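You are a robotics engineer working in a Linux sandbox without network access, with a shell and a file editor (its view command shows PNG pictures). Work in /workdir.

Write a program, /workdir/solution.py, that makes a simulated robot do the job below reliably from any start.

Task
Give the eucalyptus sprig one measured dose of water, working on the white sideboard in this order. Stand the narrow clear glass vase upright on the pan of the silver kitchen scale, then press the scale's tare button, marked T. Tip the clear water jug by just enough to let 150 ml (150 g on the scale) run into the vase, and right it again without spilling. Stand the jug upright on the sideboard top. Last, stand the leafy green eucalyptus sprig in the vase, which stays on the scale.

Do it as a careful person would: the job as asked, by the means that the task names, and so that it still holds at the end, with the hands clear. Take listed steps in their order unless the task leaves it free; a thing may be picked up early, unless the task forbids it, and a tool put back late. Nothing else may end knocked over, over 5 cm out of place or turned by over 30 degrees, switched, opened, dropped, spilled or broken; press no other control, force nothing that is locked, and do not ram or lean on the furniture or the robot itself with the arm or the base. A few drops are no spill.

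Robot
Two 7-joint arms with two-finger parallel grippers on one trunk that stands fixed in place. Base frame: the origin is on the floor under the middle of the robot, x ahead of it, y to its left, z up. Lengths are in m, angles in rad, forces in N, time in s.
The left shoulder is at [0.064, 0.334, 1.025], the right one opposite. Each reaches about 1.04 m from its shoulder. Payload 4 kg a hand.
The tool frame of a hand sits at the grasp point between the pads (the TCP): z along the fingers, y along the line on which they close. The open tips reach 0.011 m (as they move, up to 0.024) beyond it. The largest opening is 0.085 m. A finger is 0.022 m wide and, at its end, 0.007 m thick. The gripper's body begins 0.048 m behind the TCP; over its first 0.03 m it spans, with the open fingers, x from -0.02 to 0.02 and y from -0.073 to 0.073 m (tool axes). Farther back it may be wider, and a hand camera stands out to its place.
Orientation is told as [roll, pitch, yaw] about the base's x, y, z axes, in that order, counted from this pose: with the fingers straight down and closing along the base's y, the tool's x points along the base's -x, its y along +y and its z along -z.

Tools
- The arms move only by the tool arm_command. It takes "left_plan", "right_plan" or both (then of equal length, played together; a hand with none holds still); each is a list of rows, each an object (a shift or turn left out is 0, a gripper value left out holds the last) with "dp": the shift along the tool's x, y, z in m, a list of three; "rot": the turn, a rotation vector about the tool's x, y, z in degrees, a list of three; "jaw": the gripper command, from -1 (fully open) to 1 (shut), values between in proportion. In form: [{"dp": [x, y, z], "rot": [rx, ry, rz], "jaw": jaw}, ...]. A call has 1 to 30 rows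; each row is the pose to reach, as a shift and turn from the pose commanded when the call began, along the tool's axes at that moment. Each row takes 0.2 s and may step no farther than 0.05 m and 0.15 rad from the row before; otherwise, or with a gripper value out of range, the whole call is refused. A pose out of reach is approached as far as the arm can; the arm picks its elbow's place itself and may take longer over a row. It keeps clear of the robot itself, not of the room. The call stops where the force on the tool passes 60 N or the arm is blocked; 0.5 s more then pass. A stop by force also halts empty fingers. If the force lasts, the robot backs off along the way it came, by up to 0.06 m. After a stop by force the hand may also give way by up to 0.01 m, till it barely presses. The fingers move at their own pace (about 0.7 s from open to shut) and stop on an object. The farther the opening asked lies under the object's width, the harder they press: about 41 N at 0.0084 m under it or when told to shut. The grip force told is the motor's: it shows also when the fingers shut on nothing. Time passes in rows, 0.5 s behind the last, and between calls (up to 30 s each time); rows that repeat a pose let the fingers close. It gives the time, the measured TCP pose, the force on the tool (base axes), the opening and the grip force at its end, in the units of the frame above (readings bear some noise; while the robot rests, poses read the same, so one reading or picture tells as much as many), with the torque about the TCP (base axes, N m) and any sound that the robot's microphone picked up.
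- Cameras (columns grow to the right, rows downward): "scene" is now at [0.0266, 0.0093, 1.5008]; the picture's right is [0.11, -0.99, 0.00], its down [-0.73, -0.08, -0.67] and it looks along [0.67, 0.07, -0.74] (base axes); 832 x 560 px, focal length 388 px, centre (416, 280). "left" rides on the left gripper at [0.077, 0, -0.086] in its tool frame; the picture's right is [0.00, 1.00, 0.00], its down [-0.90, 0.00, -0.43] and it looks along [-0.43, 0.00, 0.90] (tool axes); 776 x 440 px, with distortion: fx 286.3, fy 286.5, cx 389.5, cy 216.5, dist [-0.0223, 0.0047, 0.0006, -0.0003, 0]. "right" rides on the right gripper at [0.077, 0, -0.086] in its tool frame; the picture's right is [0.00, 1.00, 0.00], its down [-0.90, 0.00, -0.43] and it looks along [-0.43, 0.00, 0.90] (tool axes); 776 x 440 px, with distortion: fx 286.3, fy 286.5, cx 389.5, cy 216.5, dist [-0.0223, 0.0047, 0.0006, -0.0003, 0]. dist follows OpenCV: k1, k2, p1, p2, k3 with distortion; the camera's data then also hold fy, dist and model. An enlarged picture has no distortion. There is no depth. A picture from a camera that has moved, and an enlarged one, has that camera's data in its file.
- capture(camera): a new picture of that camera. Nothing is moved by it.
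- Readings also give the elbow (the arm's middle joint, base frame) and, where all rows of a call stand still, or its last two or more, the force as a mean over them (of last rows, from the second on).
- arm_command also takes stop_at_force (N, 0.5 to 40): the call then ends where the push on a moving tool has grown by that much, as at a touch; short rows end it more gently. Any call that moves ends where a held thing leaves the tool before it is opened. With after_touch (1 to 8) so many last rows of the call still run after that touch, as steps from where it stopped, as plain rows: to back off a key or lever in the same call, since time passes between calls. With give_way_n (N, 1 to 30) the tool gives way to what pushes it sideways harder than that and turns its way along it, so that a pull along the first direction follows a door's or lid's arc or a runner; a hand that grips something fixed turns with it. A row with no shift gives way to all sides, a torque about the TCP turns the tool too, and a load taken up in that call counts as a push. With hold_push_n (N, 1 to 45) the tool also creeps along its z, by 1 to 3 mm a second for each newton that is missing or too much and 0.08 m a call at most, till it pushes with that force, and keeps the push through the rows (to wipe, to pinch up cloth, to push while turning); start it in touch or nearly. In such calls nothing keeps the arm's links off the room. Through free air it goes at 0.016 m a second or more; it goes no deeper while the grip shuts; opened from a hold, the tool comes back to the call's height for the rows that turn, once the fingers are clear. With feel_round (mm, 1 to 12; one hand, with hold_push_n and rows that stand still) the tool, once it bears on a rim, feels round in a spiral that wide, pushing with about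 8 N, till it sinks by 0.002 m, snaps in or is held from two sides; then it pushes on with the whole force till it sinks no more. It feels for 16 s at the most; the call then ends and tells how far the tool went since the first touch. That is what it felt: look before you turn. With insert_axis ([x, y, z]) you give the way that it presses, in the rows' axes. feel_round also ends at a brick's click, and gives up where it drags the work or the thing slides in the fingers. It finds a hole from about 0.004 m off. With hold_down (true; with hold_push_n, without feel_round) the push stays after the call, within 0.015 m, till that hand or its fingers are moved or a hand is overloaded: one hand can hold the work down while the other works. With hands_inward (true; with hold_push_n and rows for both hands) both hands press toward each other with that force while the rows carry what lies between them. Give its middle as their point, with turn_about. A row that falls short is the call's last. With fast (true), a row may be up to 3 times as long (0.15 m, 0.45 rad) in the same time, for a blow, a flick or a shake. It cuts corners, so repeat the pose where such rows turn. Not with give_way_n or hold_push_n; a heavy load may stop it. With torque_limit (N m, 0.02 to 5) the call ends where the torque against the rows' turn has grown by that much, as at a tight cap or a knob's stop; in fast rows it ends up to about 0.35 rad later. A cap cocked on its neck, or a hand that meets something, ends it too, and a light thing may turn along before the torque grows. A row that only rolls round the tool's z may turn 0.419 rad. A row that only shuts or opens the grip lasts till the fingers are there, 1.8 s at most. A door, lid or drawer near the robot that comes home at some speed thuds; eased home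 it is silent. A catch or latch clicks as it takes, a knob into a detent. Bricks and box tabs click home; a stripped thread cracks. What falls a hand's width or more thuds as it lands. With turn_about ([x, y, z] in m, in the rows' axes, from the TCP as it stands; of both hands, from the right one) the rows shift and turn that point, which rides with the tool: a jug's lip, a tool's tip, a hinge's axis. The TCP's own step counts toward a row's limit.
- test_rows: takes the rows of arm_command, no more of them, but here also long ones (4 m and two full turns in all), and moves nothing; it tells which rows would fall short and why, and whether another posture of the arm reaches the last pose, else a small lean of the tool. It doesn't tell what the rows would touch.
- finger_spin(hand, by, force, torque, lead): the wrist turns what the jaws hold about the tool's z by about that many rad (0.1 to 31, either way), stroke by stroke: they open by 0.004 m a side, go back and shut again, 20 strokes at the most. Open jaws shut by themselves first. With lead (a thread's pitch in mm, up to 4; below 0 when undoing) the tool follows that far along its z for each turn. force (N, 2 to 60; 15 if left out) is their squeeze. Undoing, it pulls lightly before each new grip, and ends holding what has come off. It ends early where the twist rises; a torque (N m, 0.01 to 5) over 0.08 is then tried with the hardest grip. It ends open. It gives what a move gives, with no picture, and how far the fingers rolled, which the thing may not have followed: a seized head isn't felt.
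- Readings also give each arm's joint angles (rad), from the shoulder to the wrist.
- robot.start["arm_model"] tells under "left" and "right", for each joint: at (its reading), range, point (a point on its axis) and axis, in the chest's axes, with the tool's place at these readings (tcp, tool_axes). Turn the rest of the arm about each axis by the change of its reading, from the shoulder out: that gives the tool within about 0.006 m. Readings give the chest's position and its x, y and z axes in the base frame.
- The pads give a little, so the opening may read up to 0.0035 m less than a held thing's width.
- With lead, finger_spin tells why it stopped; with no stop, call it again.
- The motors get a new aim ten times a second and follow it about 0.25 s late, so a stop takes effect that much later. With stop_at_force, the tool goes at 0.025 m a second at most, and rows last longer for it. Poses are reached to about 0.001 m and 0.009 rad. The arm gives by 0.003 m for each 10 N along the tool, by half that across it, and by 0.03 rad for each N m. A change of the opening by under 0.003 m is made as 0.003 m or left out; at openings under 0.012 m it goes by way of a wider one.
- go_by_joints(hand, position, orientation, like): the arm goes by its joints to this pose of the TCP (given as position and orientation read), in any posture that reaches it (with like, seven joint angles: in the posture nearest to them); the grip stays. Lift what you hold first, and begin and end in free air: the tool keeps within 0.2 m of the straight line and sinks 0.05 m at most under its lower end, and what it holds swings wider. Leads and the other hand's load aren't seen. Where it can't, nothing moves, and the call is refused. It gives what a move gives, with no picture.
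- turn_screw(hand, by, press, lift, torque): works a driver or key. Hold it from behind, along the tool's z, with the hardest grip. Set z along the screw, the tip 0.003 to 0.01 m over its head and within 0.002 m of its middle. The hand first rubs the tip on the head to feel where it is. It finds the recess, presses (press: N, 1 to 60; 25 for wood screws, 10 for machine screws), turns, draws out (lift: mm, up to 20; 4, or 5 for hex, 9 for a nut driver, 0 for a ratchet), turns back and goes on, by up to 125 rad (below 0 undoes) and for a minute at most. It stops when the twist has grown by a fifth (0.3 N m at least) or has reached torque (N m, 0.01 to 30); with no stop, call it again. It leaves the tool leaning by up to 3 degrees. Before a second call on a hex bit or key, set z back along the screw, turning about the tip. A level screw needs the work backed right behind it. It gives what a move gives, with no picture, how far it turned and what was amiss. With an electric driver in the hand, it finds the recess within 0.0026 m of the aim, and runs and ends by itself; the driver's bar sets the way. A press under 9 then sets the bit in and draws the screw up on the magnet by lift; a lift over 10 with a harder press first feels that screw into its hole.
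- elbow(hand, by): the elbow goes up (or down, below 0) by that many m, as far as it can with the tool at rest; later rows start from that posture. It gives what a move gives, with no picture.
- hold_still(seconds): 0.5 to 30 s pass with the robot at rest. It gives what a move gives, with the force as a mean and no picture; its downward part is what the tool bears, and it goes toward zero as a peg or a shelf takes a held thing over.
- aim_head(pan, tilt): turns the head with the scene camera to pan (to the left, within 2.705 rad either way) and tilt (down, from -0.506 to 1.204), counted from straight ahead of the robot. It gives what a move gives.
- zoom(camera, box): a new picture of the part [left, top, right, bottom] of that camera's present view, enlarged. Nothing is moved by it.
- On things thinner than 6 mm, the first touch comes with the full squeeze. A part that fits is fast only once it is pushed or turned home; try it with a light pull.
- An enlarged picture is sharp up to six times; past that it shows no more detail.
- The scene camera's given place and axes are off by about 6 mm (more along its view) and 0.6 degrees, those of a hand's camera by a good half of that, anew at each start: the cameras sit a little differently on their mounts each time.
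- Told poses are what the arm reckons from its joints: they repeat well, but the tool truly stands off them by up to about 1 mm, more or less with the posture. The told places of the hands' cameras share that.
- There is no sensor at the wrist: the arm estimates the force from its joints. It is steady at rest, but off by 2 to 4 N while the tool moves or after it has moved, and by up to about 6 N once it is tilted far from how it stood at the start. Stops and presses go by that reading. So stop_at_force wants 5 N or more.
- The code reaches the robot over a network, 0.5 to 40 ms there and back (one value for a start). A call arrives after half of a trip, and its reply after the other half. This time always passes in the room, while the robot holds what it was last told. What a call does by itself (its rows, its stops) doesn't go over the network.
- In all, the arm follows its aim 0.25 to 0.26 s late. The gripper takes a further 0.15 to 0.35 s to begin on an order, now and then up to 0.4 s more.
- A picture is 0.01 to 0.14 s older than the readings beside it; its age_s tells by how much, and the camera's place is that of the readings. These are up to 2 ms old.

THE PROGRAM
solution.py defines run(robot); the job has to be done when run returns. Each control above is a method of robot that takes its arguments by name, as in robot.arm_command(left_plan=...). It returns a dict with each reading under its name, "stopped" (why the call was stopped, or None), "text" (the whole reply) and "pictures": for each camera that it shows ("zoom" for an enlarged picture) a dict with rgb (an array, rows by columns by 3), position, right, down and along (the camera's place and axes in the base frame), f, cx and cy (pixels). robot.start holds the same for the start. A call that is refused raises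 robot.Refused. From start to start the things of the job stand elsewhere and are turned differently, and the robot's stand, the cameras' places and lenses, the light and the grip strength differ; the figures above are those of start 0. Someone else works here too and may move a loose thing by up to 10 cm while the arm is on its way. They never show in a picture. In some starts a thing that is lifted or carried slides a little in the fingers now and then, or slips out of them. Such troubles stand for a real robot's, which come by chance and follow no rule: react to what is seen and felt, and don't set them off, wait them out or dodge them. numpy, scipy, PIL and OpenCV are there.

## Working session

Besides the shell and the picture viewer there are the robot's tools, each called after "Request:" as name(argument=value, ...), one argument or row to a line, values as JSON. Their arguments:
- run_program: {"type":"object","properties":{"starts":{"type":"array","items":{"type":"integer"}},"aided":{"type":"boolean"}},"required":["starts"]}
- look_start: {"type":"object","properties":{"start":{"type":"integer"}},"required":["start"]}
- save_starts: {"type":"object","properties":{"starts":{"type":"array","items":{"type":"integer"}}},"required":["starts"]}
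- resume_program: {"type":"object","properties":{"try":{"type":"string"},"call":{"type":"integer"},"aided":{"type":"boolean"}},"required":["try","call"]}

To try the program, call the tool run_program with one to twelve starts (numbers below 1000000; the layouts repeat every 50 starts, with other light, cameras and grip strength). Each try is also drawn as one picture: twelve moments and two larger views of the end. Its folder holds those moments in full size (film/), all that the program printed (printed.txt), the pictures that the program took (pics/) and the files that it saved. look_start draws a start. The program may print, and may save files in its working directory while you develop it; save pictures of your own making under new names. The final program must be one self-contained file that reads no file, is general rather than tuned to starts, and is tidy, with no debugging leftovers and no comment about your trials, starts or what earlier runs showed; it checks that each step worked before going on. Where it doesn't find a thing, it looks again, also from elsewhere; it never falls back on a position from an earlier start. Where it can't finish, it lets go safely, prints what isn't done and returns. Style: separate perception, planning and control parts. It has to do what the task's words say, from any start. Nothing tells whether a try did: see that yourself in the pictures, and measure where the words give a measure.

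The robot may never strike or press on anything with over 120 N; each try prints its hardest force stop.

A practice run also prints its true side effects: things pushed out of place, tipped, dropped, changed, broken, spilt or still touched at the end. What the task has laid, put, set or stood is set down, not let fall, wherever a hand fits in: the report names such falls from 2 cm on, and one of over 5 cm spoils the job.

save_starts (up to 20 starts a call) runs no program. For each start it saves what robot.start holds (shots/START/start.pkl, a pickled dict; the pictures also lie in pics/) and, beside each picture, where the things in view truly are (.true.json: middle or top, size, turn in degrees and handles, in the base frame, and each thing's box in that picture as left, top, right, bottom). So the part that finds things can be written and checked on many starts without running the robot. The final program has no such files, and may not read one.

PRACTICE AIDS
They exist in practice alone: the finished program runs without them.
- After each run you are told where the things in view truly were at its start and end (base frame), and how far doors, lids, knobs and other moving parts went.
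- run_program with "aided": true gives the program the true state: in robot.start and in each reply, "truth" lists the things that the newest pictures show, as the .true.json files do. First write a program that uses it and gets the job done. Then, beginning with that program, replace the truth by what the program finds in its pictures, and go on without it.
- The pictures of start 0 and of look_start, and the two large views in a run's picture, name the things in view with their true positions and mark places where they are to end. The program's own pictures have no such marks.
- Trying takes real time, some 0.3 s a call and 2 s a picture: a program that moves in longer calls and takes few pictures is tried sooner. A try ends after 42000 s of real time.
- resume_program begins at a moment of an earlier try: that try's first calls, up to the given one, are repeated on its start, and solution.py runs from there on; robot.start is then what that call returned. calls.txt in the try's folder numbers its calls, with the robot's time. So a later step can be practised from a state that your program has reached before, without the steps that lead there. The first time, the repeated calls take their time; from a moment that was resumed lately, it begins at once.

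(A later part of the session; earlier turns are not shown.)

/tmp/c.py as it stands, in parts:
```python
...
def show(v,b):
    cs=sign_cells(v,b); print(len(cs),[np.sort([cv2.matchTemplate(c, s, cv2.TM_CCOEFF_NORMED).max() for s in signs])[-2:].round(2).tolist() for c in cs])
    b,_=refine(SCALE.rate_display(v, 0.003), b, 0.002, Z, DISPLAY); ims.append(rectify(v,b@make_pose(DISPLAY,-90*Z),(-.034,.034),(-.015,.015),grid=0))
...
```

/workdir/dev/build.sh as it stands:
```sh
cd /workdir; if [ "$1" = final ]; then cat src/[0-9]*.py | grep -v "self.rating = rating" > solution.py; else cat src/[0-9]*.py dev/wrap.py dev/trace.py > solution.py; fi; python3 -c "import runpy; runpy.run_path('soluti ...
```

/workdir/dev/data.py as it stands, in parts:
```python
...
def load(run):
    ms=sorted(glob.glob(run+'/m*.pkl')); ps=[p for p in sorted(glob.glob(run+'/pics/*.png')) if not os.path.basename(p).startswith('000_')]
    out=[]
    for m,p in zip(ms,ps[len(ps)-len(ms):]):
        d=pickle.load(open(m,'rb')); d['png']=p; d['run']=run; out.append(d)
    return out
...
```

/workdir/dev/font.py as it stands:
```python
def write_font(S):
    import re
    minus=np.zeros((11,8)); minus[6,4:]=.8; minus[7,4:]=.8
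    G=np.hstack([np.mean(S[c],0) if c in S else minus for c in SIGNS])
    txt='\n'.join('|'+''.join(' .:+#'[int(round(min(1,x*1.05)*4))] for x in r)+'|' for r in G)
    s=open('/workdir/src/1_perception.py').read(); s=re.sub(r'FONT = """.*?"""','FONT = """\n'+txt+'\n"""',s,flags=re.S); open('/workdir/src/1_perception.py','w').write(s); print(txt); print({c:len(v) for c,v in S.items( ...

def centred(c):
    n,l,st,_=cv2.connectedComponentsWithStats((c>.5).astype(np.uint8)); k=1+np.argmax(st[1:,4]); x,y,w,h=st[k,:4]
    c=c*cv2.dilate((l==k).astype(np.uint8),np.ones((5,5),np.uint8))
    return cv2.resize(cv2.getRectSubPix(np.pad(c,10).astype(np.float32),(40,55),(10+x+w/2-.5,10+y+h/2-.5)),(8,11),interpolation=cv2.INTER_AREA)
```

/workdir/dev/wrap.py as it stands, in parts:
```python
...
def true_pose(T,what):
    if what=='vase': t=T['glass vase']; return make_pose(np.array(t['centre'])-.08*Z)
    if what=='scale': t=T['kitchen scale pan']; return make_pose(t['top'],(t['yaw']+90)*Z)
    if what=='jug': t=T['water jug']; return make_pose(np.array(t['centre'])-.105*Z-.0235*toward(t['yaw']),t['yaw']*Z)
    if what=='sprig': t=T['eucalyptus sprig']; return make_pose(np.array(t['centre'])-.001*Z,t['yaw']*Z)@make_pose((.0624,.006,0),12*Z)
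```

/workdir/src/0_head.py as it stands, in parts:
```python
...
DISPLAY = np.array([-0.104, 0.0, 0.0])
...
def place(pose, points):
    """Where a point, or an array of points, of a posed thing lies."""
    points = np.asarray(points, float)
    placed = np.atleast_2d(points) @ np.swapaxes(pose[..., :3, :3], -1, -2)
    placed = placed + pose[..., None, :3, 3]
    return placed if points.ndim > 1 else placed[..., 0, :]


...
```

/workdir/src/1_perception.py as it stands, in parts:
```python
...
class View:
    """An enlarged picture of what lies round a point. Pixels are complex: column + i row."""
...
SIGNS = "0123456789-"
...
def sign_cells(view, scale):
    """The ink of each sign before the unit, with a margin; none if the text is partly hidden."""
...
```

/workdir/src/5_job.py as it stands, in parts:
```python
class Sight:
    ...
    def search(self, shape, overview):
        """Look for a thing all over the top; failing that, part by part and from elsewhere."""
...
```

View /workdir/dev/v/w.png

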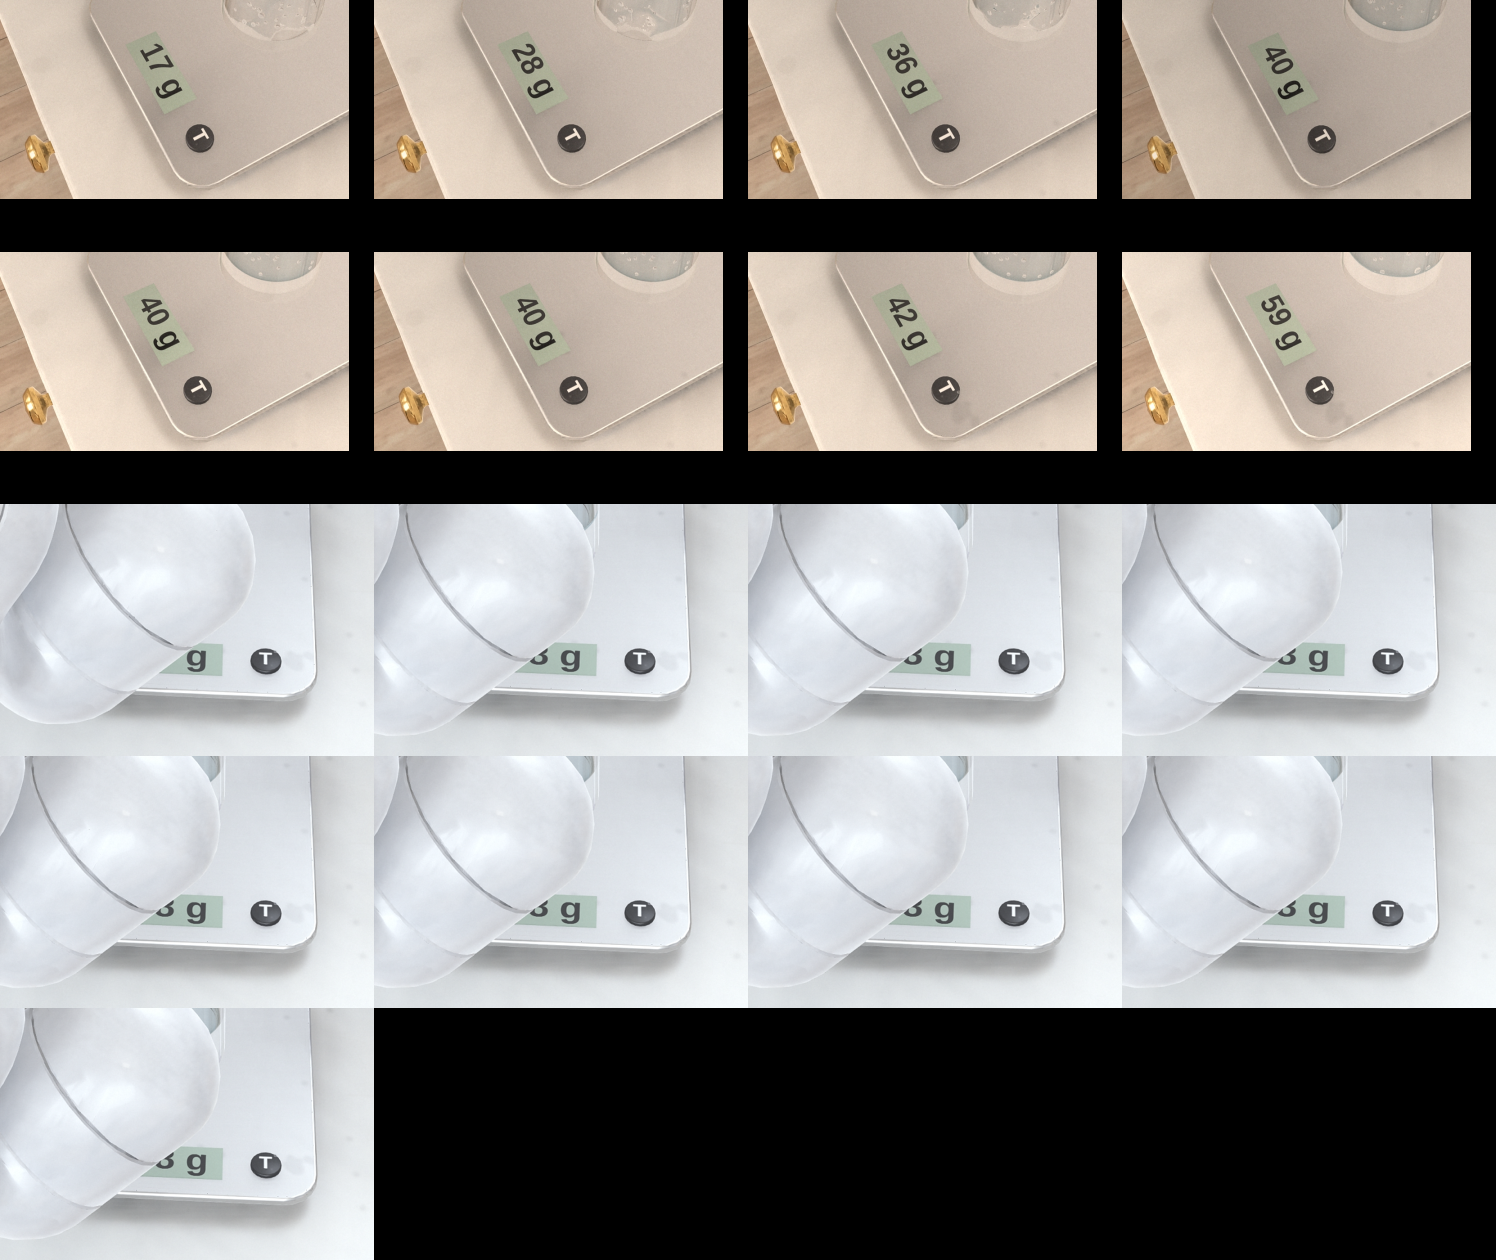

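```bash
cd /workdir && cat > dev/mk_font.py <<'EOF'
__name__='x'; exec(open('/workdir/dev/t_read.py').read())
S=signs(); acc={}
for run in sys.argv[1:]:
    seen=set()
    for d in load(run):
        if d['tag']=='weight' and d['camera']=='right':
            sc=true_pose(d['truth'],'scale'); v=View(pic(d),place(sc,DISPLAY),corr2(run,'right'))
            cells=sign_cells(v,sc); txt=''
            for c in cells:
                L=np.array([cv2.matchTemplate(c,s,cv2.TM_CCOEFF_NORMED).max() for s in S])
                txt+=SIGNS[L.argmax()] if L.max()>.8 else '6' if '015' in run else '?'
            if txt in seen or '?' in txt: continue
            seen.add(txt)
            for ch,c in zip(txt,cells):
                if ch!='-': acc.setdefault(ch,[]).append(centred(c))
write_font(acc)
EOF
timeout 200 python3 dev/mk_font.py runs/015_start21; timeout 200 python3 dev/t_read.py runs/015_start21 | tail -24
```

```text
|  .::.     ..     ....    ..:.      ...  .::::.   ....   ......   ....    ..:.          |
| :++++.  .+++    :++++:  :++++:    .++:  ++++++  .++++: .++++++. :+::+:  :+++#:         |
|.++ .++ .+:++   .++. ++..++  ++.   +++: .+:      ++. ::      :+ .+:  :+..++..++         |
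|.#:  ++. . ++    ..  :+. .   ++.  :+.+: .+: .   .+:         .+: .+:  :+..#:  :#.        |
|.#:  :#.   ++       .++    .:+:  .+..+: .+++++. .+::+:.     ++   :+::+: .#:  :#:        |
|.#:  :#.   ++      .++.    +#+.  +: .+: .++::++..++::++    :+.   .++++.  ++::+#:        |
|.#:  :#.   ++     .++.     ..++.:+. .+:      :#:.#:  :#.   ++   .+:  :+. .+++:#:    ++++|
|.#:  +#.   ++    .++.    ..  :#:++++++++ .   :#:.+:  :#:  .+:   :+:  .+:     :#.    ++++|
| ++..++    ++.   ++.    .#+..+#:....:+:..#+..+#. ++. ++.  :+.   .+:  :+. ++ .++         |
| :#+#+. .++##++..##++++: +####+     .+:  +####:  .+++#:   ++.    ++++++  :####:         |
|  .::.   .::::...::::::.  .::.       ..   .::.    .::.    ..      .::.    .::.          |
{'0': 3, '1': 2, '7': 1, '2': 3, '5': 3, '8': 2, '3': 2, '6': 4, '4': 2, '9': 1}
166_zoom.png ['0:0.92/9:0.77']
169_zoom.png ['1:0.93/3:0.63', '7:0.93/2:0.62']
172_zoom.png ['2:0.92/3:0.65', '5:0.91/6:0.78']
175_zoom.png ['2:0.93/3:0.64', '8:0.91/6:0.75']
178_zoom.png ['3:0.92/8:0.73', '1:0.94/3:0.57']
181_zoom.png ['3:0.92/8:0.73', '6:0.92/8:0.78']
186_zoom.png ['4:0.93/9:0.42', '0:0.91/9:0.75']
188_zoom.png ['4:0.92/-:0.43', '0:0.92/9:0.77']
189_zoom.png ['4:0.92/-:0.42', '0:0.92/9:0.77']
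192_zoom.png ['4:0.93/9:0.42', '0:0.91/9:0.76']
195_zoom.png ['4:0.92/-:0.42', '0:0.92/9:0.76']
198_zoom.png ['4:0.93/-:0.39', '0:0.92/9:0.75']
201_zoom.png ['4:0.92/-:0.43', '2:0.92/3:0.65']
204_zoom.png ['5:0.91/6:0.79', '0:0.92/9:0.77']
207_zoom.png ['5:0.91/6:0.79', '9:0.92/0:0.75']
210_zoom.png ['6:0.92/8:0.78', '6:0.92/8:0.78']
215_zoom.png ['6:0.91/8:0.78', '8:0.91/6:0.77']
218_zoom.png ['6:0.92/8:0.78', '8:0.91/6:0.75']
221_zoom.png ['6:0.92/8:0.78', '8:0.91/6:0.77']
224_zoom.png ['6:0.91/8:0.78', '8:0.91/6:0.77']
227_zoom.png ['6:0.92/8:0.78', '8:0.91/6:0.77']
231_zoom.png ['6:0.91/8:0.78', '8:0.91/6:0.77']
234_zoom.png ['6:0.91/8:0.78', '8:0.91/6:0.77']
237_zoom.png ['6:0.91/8:0.78', '8:0.91/6:0.77']
```

```bash
cd /workdir && sh dev/build.sh
```

```text
1561 solution.py
```

Request:
run_program(
  starts=[21,1,3],
  aided=true,
)

```text
start 21: the program crashed; ended at 231 s after 297 calls; force stops 0; side effects: none; picture: runs/016_start21/film.png
truly, at the start (base frame, m): glass vase middle [0.69, -0.246, 0.9], turned 26.0 degrees; kitchen scale pan top [0.728, 0.028, 0.838], turned -90.0 degrees; kitchen scale tare button middle [0.624, -0.027, 0.839], slid to -0.0 (shut 0.0, open 0.002); water jug middle [0.768, 0.238, 0.925], turned 68.0 degrees; sideboard top top [0.762, -0.15, 0.82], turned -90.0 degrees; eucalyptus sprig middle [0.674, 0.42, 0.828], turned -174.0 degrees
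truly, at the end (base frame, m): glass vase middle [0.718, 0.035, 0.918], turned 26.0 degrees; kitchen scale pan top [0.728, 0.028, 0.838], turned -90.0 degrees; kitchen scale tare button middle [0.624, -0.027, 0.839], slid to -0.0 (shut 0.0, open 0.002); water jug middle [0.752, 0.24, 0.925], turned 96.0 degrees; sideboard top top [0.762, -0.15, 0.82], turned -90.0 degrees; eucalyptus sprig middle [0.672, 0.415, 0.828], turned -176.0 degrees; dial middle [0.91, 0.458, 0.868], turned to 0.0 degrees (shut 0.0, open 355.0); kitchen timer middle [0.91, 0.458, 0.837], turned 180.0 degrees; kitchen scale middle [0.71, 0.028, 0.829], turned -90.0 degrees; glue bottle middle [0.86, -0.142, 0.907], turned -100.0 degrees; press wheel middle [0.75, -0.505, 1.114], turned to 0.0 degrees (shut 0.0, open 2400.0)
truly, parts that move: kitchen scale tare button slides from 0 (shut) to 2 (open) mm: -0 at the start, -0 to 1.5 on the way, -0 at the end; press wheel turns from 0 (shut) to 2400 (open) degrees: 0 at the start, 0 to 0 on the way, 0 at the end; press platen slides from 0 (shut) to 60 (open) mm: 0 at the start, 0 to 0 on the way, 0 at the end; top sideboard drawer slides from 0 (shut) to 328 (open) mm: 0 at the start, 0 to 0 on the way, 0 at the end; dial turns from 0 (shut) to 355 (open) degrees: 0 at the start, 0 to 0 on the way, 0 at the end; left sideboard door turns from 0 (shut) to 108 (open) degrees: 0 at the start, 0 to 0 on the way, 0 at the end
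The scale shows 150 g of water.
Traceback (most recent call last):
  File "solution.py", line 1561, in run
    _run(robot)
    ~~~~^^^^^^^
  File "solution.py", line 1498, in run
    job.stand_sprig()
    ~~~~~~~~~~~~~~~^^
  File "solution.py", line 1543, in g
    try: r=f(self,*a,**k)
           ~^^^^^^^^^^^^^
  File "solution.py", line 1477, in stand_sprig
    hand.move(plan["lifted"], speed=0.08)
    ~~~~~~~~~^^^^^^^^^^^^^^^^^^^^^^^^^^^^
  File "solution.py", line 1016, in move
    raise Trouble(f"the {self.side} hand did not get through: {stopped}")
<run_path>.Trouble: the left hand did not get through: stopped in row 5 (left hand): the held thing left the tool; the commanded pose is now the measured one

start 1: the program crashed; ended at 79 s after 81 calls; force stops 0; side effects: none; picture: runs/016_start1/film.png
truly, at the start (base frame, m): glass vase middle [0.735, -0.222, 0.9], turned -7.0 degrees; kitchen scale pan top [0.778, -0.022, 0.838], turned -90.0 degrees; kitchen scale tare button middle [0.674, -0.077, 0.839], slid to -0.0 (shut 0.0, open 0.002); water jug middle [0.84, 0.18, 0.925], turned -80.0 degrees; sideboard top top [0.812, -0.2, 0.82], turned -90.0 degrees; eucalyptus sprig middle [0.695, 0.319, 0.828], turned 85.0 degrees
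truly, at the end (base frame, m): glass vase middle [0.763, -0.015, 0.918], turned -6.0 degrees; kitchen scale pan top [0.778, -0.022, 0.838], turned -90.0 degrees; kitchen scale tare button middle [0.674, -0.077, 0.839], slid to -0.0 (shut 0.0, open 0.002); water jug middle [0.84, 0.18, 0.925], turned -80.0 degrees; sideboard top top [0.812, -0.2, 0.82], turned -90.0 degrees; eucalyptus sprig middle [0.695, 0.319, 0.828], turned 85.0 degrees; kitchen scale middle [0.76, -0.022, 0.829], turned -90.0 degrees; glue bottle middle [0.91, -0.192, 0.907], turned -100.0 degrees; top sideboard drawer middle [0.745, -0.2, 0.646], slid to 0.0 (shut 0.0, open 0.328)
truly, parts that move: kitchen scale tare button slides from 0 (shut) to 2 (open) mm: -0 at the start, -0 to -0 on the way, -0 at the end; press wheel turns from 0 (shut) to 2400 (open) degrees: 0 at the start, 0 to 0 on the way, 0 at the end; press platen slides from 0 (shut) to 60 (open) mm: 0 at the start, 0 to 0 on the way, 0 at the end; top sideboard drawer slides from 0 (shut) to 328 (open) mm: 0 at the start, 0 to 0 on the way, 0 at the end
Traceback (most recent call last):
  File "solution.py", line 1561, in run
    _run(robot)
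    ~~~~^^^^^^^
  File "solution.py", line 1493, in run
    job.tare()
    ~~~~~~~~^^
  File "solution.py", line 1543, in g
    try: r=f(self,*a,**k)
           ~^^^^^^^^^^^^^
  File "solution.py", line 1334, in tare
    plan = self.approach(hand, SCALE, lambda: tare_plans(self.world), 0)
  File "solution.py", line 1262, in approach
    raise Trouble(f"the {shape.name} does not stay in one place")
<run_path>.Trouble: the scale does not stay in one place

start 3: the program crashed; ended at 81 s after 83 calls; force stops 0; side effects: none; picture: runs/016_start3/film.png
truly, at the start (base frame, m): glass vase middle [0.771, -0.284, 0.9], turned -54.0 degrees; kitchen scale pan top [0.828, -0.085, 0.838], turned -90.0 degrees; kitchen scale tare button middle [0.724, -0.14, 0.839], slid to -0.0 (shut 0.0, open 0.002); water jug middle [0.891, 0.129, 0.925], turned -176.0 degrees; sideboard top top [0.862, -0.25, 0.82], turned -90.0 degrees; eucalyptus sprig middle [0.804, 0.279, 0.828], turned 169.0 degrees
truly, at the end (base frame, m): glass vase middle [0.817, -0.079, 0.918], turned -53.0 degrees; kitchen scale pan top [0.828, -0.085, 0.838], turned -90.0 degrees; kitchen scale tare button middle [0.724, -0.14, 0.839], slid to -0.0 (shut 0.0, open 0.002); water jug middle [0.891, 0.129, 0.925], turned -176.0 degrees; sideboard top top [0.862, -0.25, 0.82], turned -90.0 degrees; eucalyptus sprig middle [0.804, 0.279, 0.828], turned 169.0 degrees; kitchen scale middle [0.81, -0.085, 0.829], turned -90.0 degrees; glue bottle middle [0.96, -0.255, 0.907], turned -100.0 degrees; top sideboard drawer middle [0.794, -0.25, 0.646], slid to 0.0 (shut 0.0, open 0.328)
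truly, parts that move: kitchen scale tare button slides from 0 (shut) to 2 (open) mm: -0 at the start, -0 to -0 on the way, -0 at the end; press wheel turns from 0 (shut) to 2400 (open) degrees: 0 at the start, 0 to 0 on the way, 0 at the end; press platen slides from 0 (shut) to 60 (open) mm: 0 at the start, 0 to 0 on the way, 0 at the end; top sideboard drawer slides from 0 (shut) to 328 (open) mm: 0 at the start, 0 to 0 on the way, 0 at the end
Traceback (most recent call last):
  File "solution.py", line 1561, in run
    _run(robot)
    ~~~~^^^^^^^
  File "solution.py", line 1493, in run
    job.tare()
    ~~~~~~~~^^
  File "solution.py", line 1543, in g
    try: r=f(self,*a,**k)
           ~^^^^^^^^^^^^^
  File "solution.py", line 1334, in tare
    plan = self.approach(hand, SCALE, lambda: tare_plans(self.world), 0)
  File "solution.py", line 1262, in approach
    raise Trouble(f"the {shape.name} does not stay in one place")
<run_path>.Trouble: the scale does not stay in one place
```

```bash
cd /workdir && sed -n '/## tare/,$p' runs/016_start1/log.txt | grep -v '^      ' | cut -c1-220 | head -24; echo; sed -n '/## stand_jug/,$p' runs/016_start21/log.txt | sed -e 's/q=\[[^]]*\]//' -e 's/real .*//' -e 's/vase [^|]*|//' | grep -v zoom | cut -c1-230
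```

```text
## tare call 43
44 t=53.5 arm_command {'right_plan': 1} p=[0.6532, 0.0259, 1.0313] q=[0.84, 0.78, -0.18, 1.35, -1.73, -1.2, 1.12]  w=0.0 g=36.2 F=[3.3, -0.6, -3.4]   real 1.2
  > plan (['before', 'press'], 0.9, [0.25, 0.75, -0.83, 1.64, -1.74, -1.15, 1.23])
45 t=55.9 go_by_joints {'hand': 'right'} p=[0.6045, -0.057, 0.9419] q=[0.27, 0.74, -0.79, 1.64, -1.75, -1.12, 1.23] [0.25, 0.75, -0.83, 1.64, -1.74, -1.15, 1.23] w=0.0 g=36.2 F=[3.5, 0.5, -2.2]   real 2.1
46 t=56.9 hold_still {'seconds': 0.5} p=[0.4554, 0.4724, 1.2109] q=[-0.35, -0.3, -0.0, 1.9, -0.0, 0.7, 0.0]  w=0.0851 g=0.0 F=[1.6, 2.0, -0.6]   real 0.7
47 zoom {'camera': 'right', 'box': [218, 144, 470, 287]} scale real 0.6
  > glance scale right 0.03 [778, -21, 838] y0 t0.0 r=0.57
48 t=58.9 arm_command {'right_plan': 7} p=[0.6654, -0.0749, 0.8771] q=[0.24, 0.88, -0.7, 1.57, -1.63, -1.02, 1.23]  w=0.0 g=36.0 F=[0.1, 1.0, -1.8]   real 1.6
49 zoom {'camera': 'right', 'box': [152, 210, 482, 397]} scale real 0.5
  > glance scale right 0.02 None r=0.31
50 zoom {'camera': 'scene', 'box': [390, 288, 494, 358]} scale real 0.6
  > glance scale scene 0.02 None r=0.24
51 zoom {'camera': 'left', 'box': [662, 276, 776, 341]} scale real 0.6
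  > glance scale left 0.02 None r=0.49
52 t=61.1 arm_command {'right_plan': 7} p=[0.6038, -0.056, 0.9416] q=[0.27, 0.74, -0.79, 1.64, -1.75, -1.12, 1.24]  w=0.0 g=36.1 F=[3.5, 0.1, -2.3]   real 1.7
53 zoom {'camera': 'right', 'box': [220, 143, 471, 286]} scale real 0.5
  > glance scale right 0.03 [778, -21, 838] y0 t0.0 r=0.57
  > plan (['before', 'press'], 0.6, [0.27, 0.74, -0.79, 1.64, -1.75, -1.12, 1.24])
54 zoom {'camera': 'right', 'box': [220, 143, 471, 285]} scale real 0.7
  > glance scale right 0.03 [778, -21, 838] y0 t0.0 r=0.57
55 t=63.4 arm_command {'right_plan': 7} p=[0.6662, -0.0746, 0.877] q=[0.24, 0.88, -0.7, 1.56, -1.64, -1.02, 1.23]  w=0.0 g=36.2 F=[1.7, -0.7, -1.6]   real 1.6
56 zoom {'camera': 'right', 'box': [151, 211, 485, 400]} scale real 0.6
  > glance scale right 0.02 None r=0.31
57 zoom {'camera': 'scene', 'box': [390, 288, 494, 358]} scale real 0.7

## stand_jug call 258
  > held jug [688, 266, 1020] y110 t74.5 r=0.72 lip-mouth [-1. 13. 19.] tip 74.5 inhand [ 2. -5. -1.] [-4.  -1.5  1.1]
260 t=182.7 arm_command {'left_plan': 13} p=[0.6927, 0.2246, 1.1091]   w=0.0148 g=39.8 F=[4.8, -3.4, -10.4]   
       jug [0.7, 0.201, 1.026] y94.0 t51 | sprig [0.674, 0.42, 0.828] y-174.0 t0
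  > held jug [698, 271, 944] y98 t51.9 r=0.75 lip-mouth [-0. 33. 27.] tip 51.9 inhand [ 4. -9. -3.] [-5.1 -3.   1.5]
262 t=185.2 arm_command {'left_plan': 10} p=[0.6844, 0.2621, 1.0873]   w=0.0148 g=39.4 F=[5.7, -2.2, -8.6]   
       jug [0.693, 0.216, 1.015] y94.0 t35 | sprig [0.674, 0.42, 0.828] y-174.0 t0
  > held jug [692, 260, 917] y95 t35.3 r=0.69 lip-mouth [-8. 53. 54.] tip 35.3 inhand [  4. -11.  -2.] [-4.6 -3.5  0.1]
264 t=187.8 arm_command {'left_plan': 10} p=[0.6792, 0.2805, 1.0545]   w=0.0152 g=39.8 F=[4.4, -2.6, -8.7]   
       jug [0.695, 0.218, 0.997] y98.0 t19 | sprig [0.674, 0.42, 0.828] y-174.0 t0
  > held jug [699, 233, 892] y97 t19.5 r=0.68 lip-mouth [-9. 69. 72.] tip 19.5 inhand [  4. -13.  -1.] [-5.2 -5.1 -0.4]
266 t=190.8 arm_command {'left_plan': 11} p=[0.6772, 0.28, 1.0152]   w=0.0163 g=39.7 F=[3.7, -2.3, -9.4]   
       jug [0.696, 0.204, 0.978] y99.0 t3 | sprig [0.674, 0.42, 0.828] y-174.0 t0
  > held jug [701, 186, 873] y98 t2.9 r=0.60 lip-mouth [-9. 78. 82.] tip 2.9 inhand [  2. -11.  -2.] [-5.4 -8.   1.2]
  > plan (['down', 'clear'], 0.6, [-0.2, 0.81, -0.65, 2.26, -0.41, -1.48, 0.4])
268 t=193.0 arm_command {'left_plan': 7} p=[0.7381, 0.3201, 1.0064]   w=0.0163 g=39.6 F=[3.3, -2.4, -9.5]   
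       jug [0.755, 0.242, 0.972] y97.0 t1 | sprig [0.674, 0.42, 0.828] y-174.0 t0
  > held jug [763, 222, 869] y97 t1.1 r=0.59 lip-mouth [ 47. 121.  80.] tip 0.6 inhand [  3. -11.  -1.] [-6.1 -8.6  2.7]
270 t=195.0 arm_command {'left_plan': 7} p=[0.7367, 0.3184, 0.972]   w=0.0167 g=39.5 F=[3.7, -1.9, -8.7]   
       jug [0.752, 0.24, 0.938] y96.0 t0 | sprig [0.674, 0.42, 0.828] y-174.0 t0
271 t=197.7 arm_command {'left_plan': 17, 'stop_at_force': 6} p=[0.7369, 0.3187, 0.9581]   w=0.0167 g=39.7 F=[3.1, -1.7, -5.1]  stopped in row 11 (left hand): the force on the tool changed by as much as was asked; the commanded po
       jug [0.752, 0.24, 0.925] y96.0 t1 | sprig [0.674, 0.42, 0.828] y-174.0 t0
272 t=199.4 arm_command {'left_plan': 6} p=[0.7364, 0.3178, 0.9586]   w=0.0152 g=39.2 F=[4.3, -2.7, -6.4]   
       jug [0.752, 0.239, 0.925] y96.0 t0 | sprig [0.674, 0.42, 0.828] y-174.0 t0
273 t=202.3 arm_command {'left_plan': 1} p=[0.7366, 0.3184, 0.957]   w=0.0437 g=0.0 F=[4.9, -2.6, 1.0]   
       jug [0.752, 0.24, 0.925] y96.0 t0 | sprig [0.674, 0.42, 0.828] y-174.0 t0
274 t=205.6 arm_command {'left_plan': 14} p=[0.6474, 0.3108, 1.0832]   w=0.0437 g=0.0 F=[4.1, -2.5, -0.8]   
       jug [0.752, 0.24, 0.925] y96.0 t0 | sprig [0.674, 0.42, 0.828] y-174.0 t0
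  > glance jug left 0.03 [752, 216, 820] y98 t0.0 r=0.71
  > glance jug left 0.03 [752, 216, 820] y98 t0.0 r=0.71
## stand_sprig call 276
## watch call 276
277 t=206.5 arm_command {'right_plan': 1} p=[0.5563, -0.1289, 1.1082]   w=0.0851 g=0.1 F=[0.8, -0.9, 2.3]   
       jug [0.752, 0.24, 0.925] y96.0 t0 | sprig [0.674, 0.42, 0.828] y-174.0 t0
  > plan (['watch'], 0.0, [-0.33, 0.31, -0.25, 1.97, -1.45, 0.98, 2.17])
  > glance scale right 0.03 [730, 28, 838] y-0 t0.0 r=0.55
  > glance vase right 0.03 [722, 37, 838] y0 t0.0 r=0.59
280 t=208.1 hold_still {'seconds': 0.8} p=[0.6473, 0.3106, 1.0825]   w=0.0437 g=0.1 F=[4.1, -2.4, -0.7]   
       jug [0.752, 0.24, 0.925] y96.0 t0 | sprig [0.674, 0.42, 0.828] y-174.0 t0
  > weight 150 t=208.1
282 t=209.4 hold_still {'seconds': 0.8} p=[0.6474, 0.3106, 1.0825]   w=0.0437 g=0.0 F=[4.1, -2.4, -0.7]   
       jug [0.752, 0.24, 0.925] y96.0 t0 | sprig [0.674, 0.42, 0.828] y-174.0 t0
  > weight 150 t=209.4
284 t=210.6 arm_command {'left_plan': 1} p=[0.6474, 0.3106, 1.0825]   w=0.0684 g=0.0 F=[4.2, -2.4, -0.7]   
       jug [0.752, 0.24, 0.925] y96.0 t0 | sprig [0.674, 0.42, 0.828] y-174.0 t0
  > plan (['grip', 'lifted'], 3.0, [-0.44, 0.72, -0.62, 1.16, -2.74, -1.38, -0.45])
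285 t=214.7 go_by_joints {'hand': 'left'} p=[0.647, 0.538, 1.0542]  [-0.38, 0.54, -0.6, 1.71, -1.61, -1.11, 0.01] w=0.0684 g=0.1 F=[2.1, -2.5, 3.2]   
       jug [0.752, 0.24, 0.925] y96.0 t0 | sprig [0.674, 0.42, 0.828] y-174.0 t0
286 t=218.6 go_by_joints {'hand': 'left'} p=[0.6125, 0.406, 0.9743]  [-0.44, 0.72, -0.62, 1.16, -2.74, -1.38, -0.45] w=0.0684 g=0.0 F=[-0.7, 0.1, -1.1]   
       jug [0.752, 0.24, 0.925] y96.0 t0 | sprig [0.674, 0.42, 0.828] y-174.0 t0
287 t=219.7 hold_still {'seconds': 0.5} p=[0.6125, 0.4061, 0.9743]   w=0.0684 g=0.1 F=[-0.7, 0.1, -1.1]   
       jug [0.752, 0.24, 0.925] y96.0 t0 | sprig [0.674, 0.42, 0.828] y-174.0 t0
  > glance sprig left 0.03 [613, 409, 827] y-162 t0.0 r=0.57
  > glance sprig left 0.03 [613, 409, 827] y-162 t0.0 r=0.57
290 t=221.9 arm_command {'left_plan': 6} p=[0.6132, 0.4086, 0.8945]   w=0.0684 g=0.1 F=[0.2, -0.6, 1.7]   
       jug [0.752, 0.24, 0.925] y96.0 t0 | sprig [0.674, 0.42, 0.828] y-174.0 t0
  > glance sprig left 0.02 [612, 409, 827] y-162 t0.0 r=0.52
292 t=225.2 arm_command {'left_plan': 13, 'stop_at_force': 10} p=[0.6122, 0.4094, 0.8443]   w=0.0684 g=0.0 F=[-1.4, -1.2, 2.3]   
       jug [0.752, 0.24, 0.925] y96.0 t0 | sprig [0.674, 0.42, 0.828] y-174.0 t0
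293 t=226.3 arm_command {'left_plan': 1} p=[0.6121, 0.4094, 0.8443]   w=0.0498 g=0.0 F=[-1.4, -1.2, 2.3]   
       jug [0.752, 0.24, 0.925] y96.0 t0 | sprig [0.674, 0.42, 0.828] y-174.0 t0
294 t=227.5 arm_command {'left_plan': 1} p=[0.6122, 0.4094, 0.8443]   w=0.0464 g=0.1 F=[-1.4, -1.2, 2.3]   
       jug [0.752, 0.24, 0.925] y96.0 t0 | sprig [0.674, 0.42, 0.828] y-174.0 t0
295 t=228.7 arm_command {'left_plan': 1} p=[0.6122, 0.4094, 0.8443]   w=0.0426 g=0.0 F=[-1.5, -1.1, 2.3]   
       jug [0.752, 0.24, 0.925] y96.0 t0 | sprig [0.674, 0.42, 0.828] y-175.0 t0
296 t=229.9 arm_command {'left_plan': 1} p=[0.6122, 0.4094, 0.8446]   w=0.0414 g=37.1 F=[-1.3, -1.2, 2.5]   
       jug [0.752, 0.24, 0.925] y96.0 t0 | sprig [0.674, 0.421, 0.828] y-175.0 t0
297 t=231.2 arm_command {'left_plan': 11} p=[0.6122, 0.4096, 0.8929]   w=0.0486 g=1.4 F=[0.7, -0.9, 0.3]  stopped in row 5 (left hand): the held thing left the tool; the commanded pose is now the measured one 
       jug [0.752, 0.24, 0.925] y96.0 t0 | sprig [0.672, 0.415, 0.828] y-176.0 t0
!! stand_sprig: Trouble('the left hand did not get through: stopped in row 5 (left hand): the held thing left the tool; the commanded pose is now the measured one')
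```

```bash
cd /workdir && cat > dev/show.py <<'EOF'
import sys,re
# usage: show.py run from_regex [to_regex] [thing]  -> compact log
run=sys.argv[1]; a=sys.argv[2]; b=sys.argv[3] if len(sys.argv)>3 else '$^'; thing=sys.argv[4] if len(sys.argv)>4 else None
on=False; out=[]
for l in open(f'/workdir/runs/{run}/log.txt'):
    l=l.rstrip()
    if not on and re.search(a,l): on=True
    elif on and re.search(b,l): break
    if not on or ' zoom ' in l: continue
    if l.startswith('      '):
        if thing:
            m=re.search(thing+r' (\[.*?\] y\S+ t\S+)',l)
            if m: out[-1]+='  T:'+m.group(1).replace('0.','.').replace(', ',' ')
        continue
    l=re.sub(r'q=\[.*?\] (\[.*?\])?','',l); l=re.sub(r'real .*','',l); l=l.replace('arm_command ','').replace("_plan'",'').replace("'",'').replace('; the commanded pose is now the measured one','').replace('the force on the tool changed by as much as was asked','touch')
    out.append(re.sub(r' +',' ',re.sub(r'\b0\.','.',l)).replace(', ',' '))
print('\n'.join(out))
EOF
python3 dev/show.py 016_start21 '## lift_jug' '## let_water' jug | tail -22; grep -E '^(##|  > (weight|held|tip_by)|!!)' runs/016_start21/log.txt | sed -n '/## let_water/,/## stand_jug/p' | awk '/weight/{printf "\n%s %s ",$3,$4} /held/{sub(/.* tip /,""); printf "%s ",$0} /tip_by/{printf "by %s",$3}' | tail -32
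```

```text
75 t=98.3 go_by_joints {hand: left} p=[.709 .3468 1.0792] w=.0437 g=.1 F=[3.8 -.5 -.1]   T:[.768 .238 .925] y68.0 t0
76 t=99.3 hold_still {seconds: .5} p=[.709 .3466 1.079] w=.0437 g=.1 F=[3.8 -.6 -.1]   T:[.768 .238 .925] y68.0 t0
 > glance jug left .03 [757 217 820] y71 t0.0 r=.63
78 t=101.7 {left: 9} p=[.7495 .3312 .9526] w=.0437 g=.1 F=[3.6 -2.1 1.6]   T:[.768 .238 .925] y68.0 t0
 > glance jug left .02 None r=.63
 > glance jug scene .02 [762 217 820] y66 t0.0 r=.73
80 t=104.8 {left: 12 stop_at_force: 10} p=[.7922 .3154 .9549] w=.0437 g=.1 F=[3.7 .0 -.2]   T:[.768 .238 .925] y68.0 t0
81 t=106.4 {left: 1} p=[.7919 .3149 .9555] w=.0152 g=40.3 F=[4.2 -2.6 .3]   T:[.768 .239 .925] y68.0 t0
82 t=110.1 {left: 12} p=[.7918 .3158 .9977] w=.0179 g=40.0 F=[5.9 -.8 -14.6]   T:[.767 .239 .969] y67.0 t2
 > held jug [760 211 868] y69 t2.2 r=.63 lip-mouth [ 16. 125. 81.] tip -1.8 inhand [-1. -5. .] [ -1. -12.9 -1.6]
84 t=111.5 {left: 4} p=[.7878 .3181 1.0096] w=.0182 g=40.1 F=[4.6 .6 -14.1]   T:[.765 .242 .978] y68.0 t0
 > glance scale right .03 [730 28 838] y-0 t0.0 r=.55
 > glance vase right .03 [721 37 838] y0 t0.0 r=.71
87 t=114.5 {left: 11} p=[.6851 .2856 1.0108] w=.0182 g=39.7 F=[4.8 -2.2 -11.9]   T:[.702 .209 .977] y97.0 t1
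 > held jug [709 189 873] y98 t1.6 r=.62 lip-mouth [-5. 86. 84.] tip 1.4 inhand [ 2. -7. -.] [ -2.7 -14. -.7]
89 t=117.4 {left: 11} p=[.6828 .2816 1.0623] w=.0182 g=39.7 F=[4.9 -1.2 -13.1]   T:[.696 .221 1.003] y96.0 t22
 > held jug [700 242 899] y96 t22.4 r=.72 lip-mouth [-9. 69. 71.] tip 22.4 inhand [ 5. -11. .] [ -3.2 -14.5 -1.5]
91 t=119.9 {left: 9} p=[.6824 .2565 1.0904] w=.0163 g=39.9 F=[3.0 -1.0 -11.4]   T:[.696 .208 1.021] y98.0 t32
 > held jug [698 246 922] y97 t32.7 r=.74 lip-mouth [-6. 45. 67.] tip 32.7 inhand [ 3. -12. -.] [-4. -9. -1.8]
93 t=122.3 {left: 9} p=[.6857 .2288 1.1047] w=.0152 g=39.4 F=[3.5 -1.5 -11.0]   T:[.698 .194 1.027] y99.0 t43
 > held jug [697 249 935] y97 t43.1 r=.80 lip-mouth [-1. 25. 48.] tip 43.1 inhand [ 2. -13. -1.] [-4.4 -4.3 -1.9]
95 t=124.4 {left: 7} p=[.6864 .2047 1.1173] w=.0148 g=39.4 F=[5.9 -2.2 -11.3]   T:[.697 .184 1.034] y99.0 t53
70 t=148.7 78.1 inhand [ 2. -7. -1.] [-3.9 -1.3 -0. ] by 0.22
76 t=149.5 78.3 inhand [ 2. -6. -1.] [-4.3 -1.5  1. ] by 0.05
80 t=150.3 78.3 inhand [ 2. -6. -1.] [-4.2 -1.5  1.1] by 0.41
83 t=151.2 78.8 inhand [ 2. -5. -1.] [-4.  -1.4  0.9] by 0.68
89 t=152.0 80.0 inhand [ 3. -6. -1.] [-4.4 -1.6  1.1] by 0.05
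99 t=152.8 79.7 inhand [ 2. -7. -1.] [-4.2 -1.5  0.5] by -0.56
105 t=153.7 79.3 inhand [ 2. -7. -1.] [-4.2 -1.5  0.4] by 0.17
108 t=154.5 79.2 inhand [ 2. -6. -1.] [-4.2 -1.5  0.7] by 0.61
111 t=155.3 80.0 inhand [ 3. -7. -2.] [-4.5 -1.5  1.1] by 0.61
116 t=156.2 80.6 inhand [ 2. -7. -1.] [-4.3 -1.5  0.7] by 0.33
125 t=157.0 80.5 inhand [ 3. -7. -1.] [-4.2 -1.4  0.4] by -0.46
132 t=157.9 
137 t=158.9 
142 t=160.0 
145 t=161.1 
148 t=162.1 by -6.00
146 t=164.4 
146 t=165.8 
146 t=165.8 74.7 inhand [ 3. -6. -1.] [-4.4 -1.5  1.2] by 0.61
146 t=166.7 75.3 inhand [ 3. -5. -1.] [-4.2 -1.5  1.1] by 0.61
146 t=167.8 75.6 inhand [ 2. -6. -1.] [-4.1 -1.5  0.9] by 0.61
146 t=168.6 76.0 inhand [ 3. -6. -1.] [-4.2 -1.4  0.7] by 0.61
146 t=169.4 76.8 inhand [ 2. -6. -1.] [-4.2 -1.4  0.8] by 0.61
146 t=170.3 77.2 inhand [ 2. -6. -1.] [-4.3 -1.4  1. ] by 0.61
146 t=171.1 77.8 inhand [ 3. -6. -1.] [-4.  -1.3  0.6] by 0.61
146 t=172.0 78.5 inhand [ 2. -6. -1.] [-4.2 -1.3  1. ] by 0.61
146 t=173.0 79.2 inhand [ 2. -6. -1.] [-4.  -1.4  0.8] by 0.61
146 t=173.8 79.5 inhand [ 2. -5. -1.] [-3.8 -1.3  1. ] by 0.61
147 t=174.7 
149 t=175.8 by -6.00
150 t=178.1 
150 t=179.4 
```

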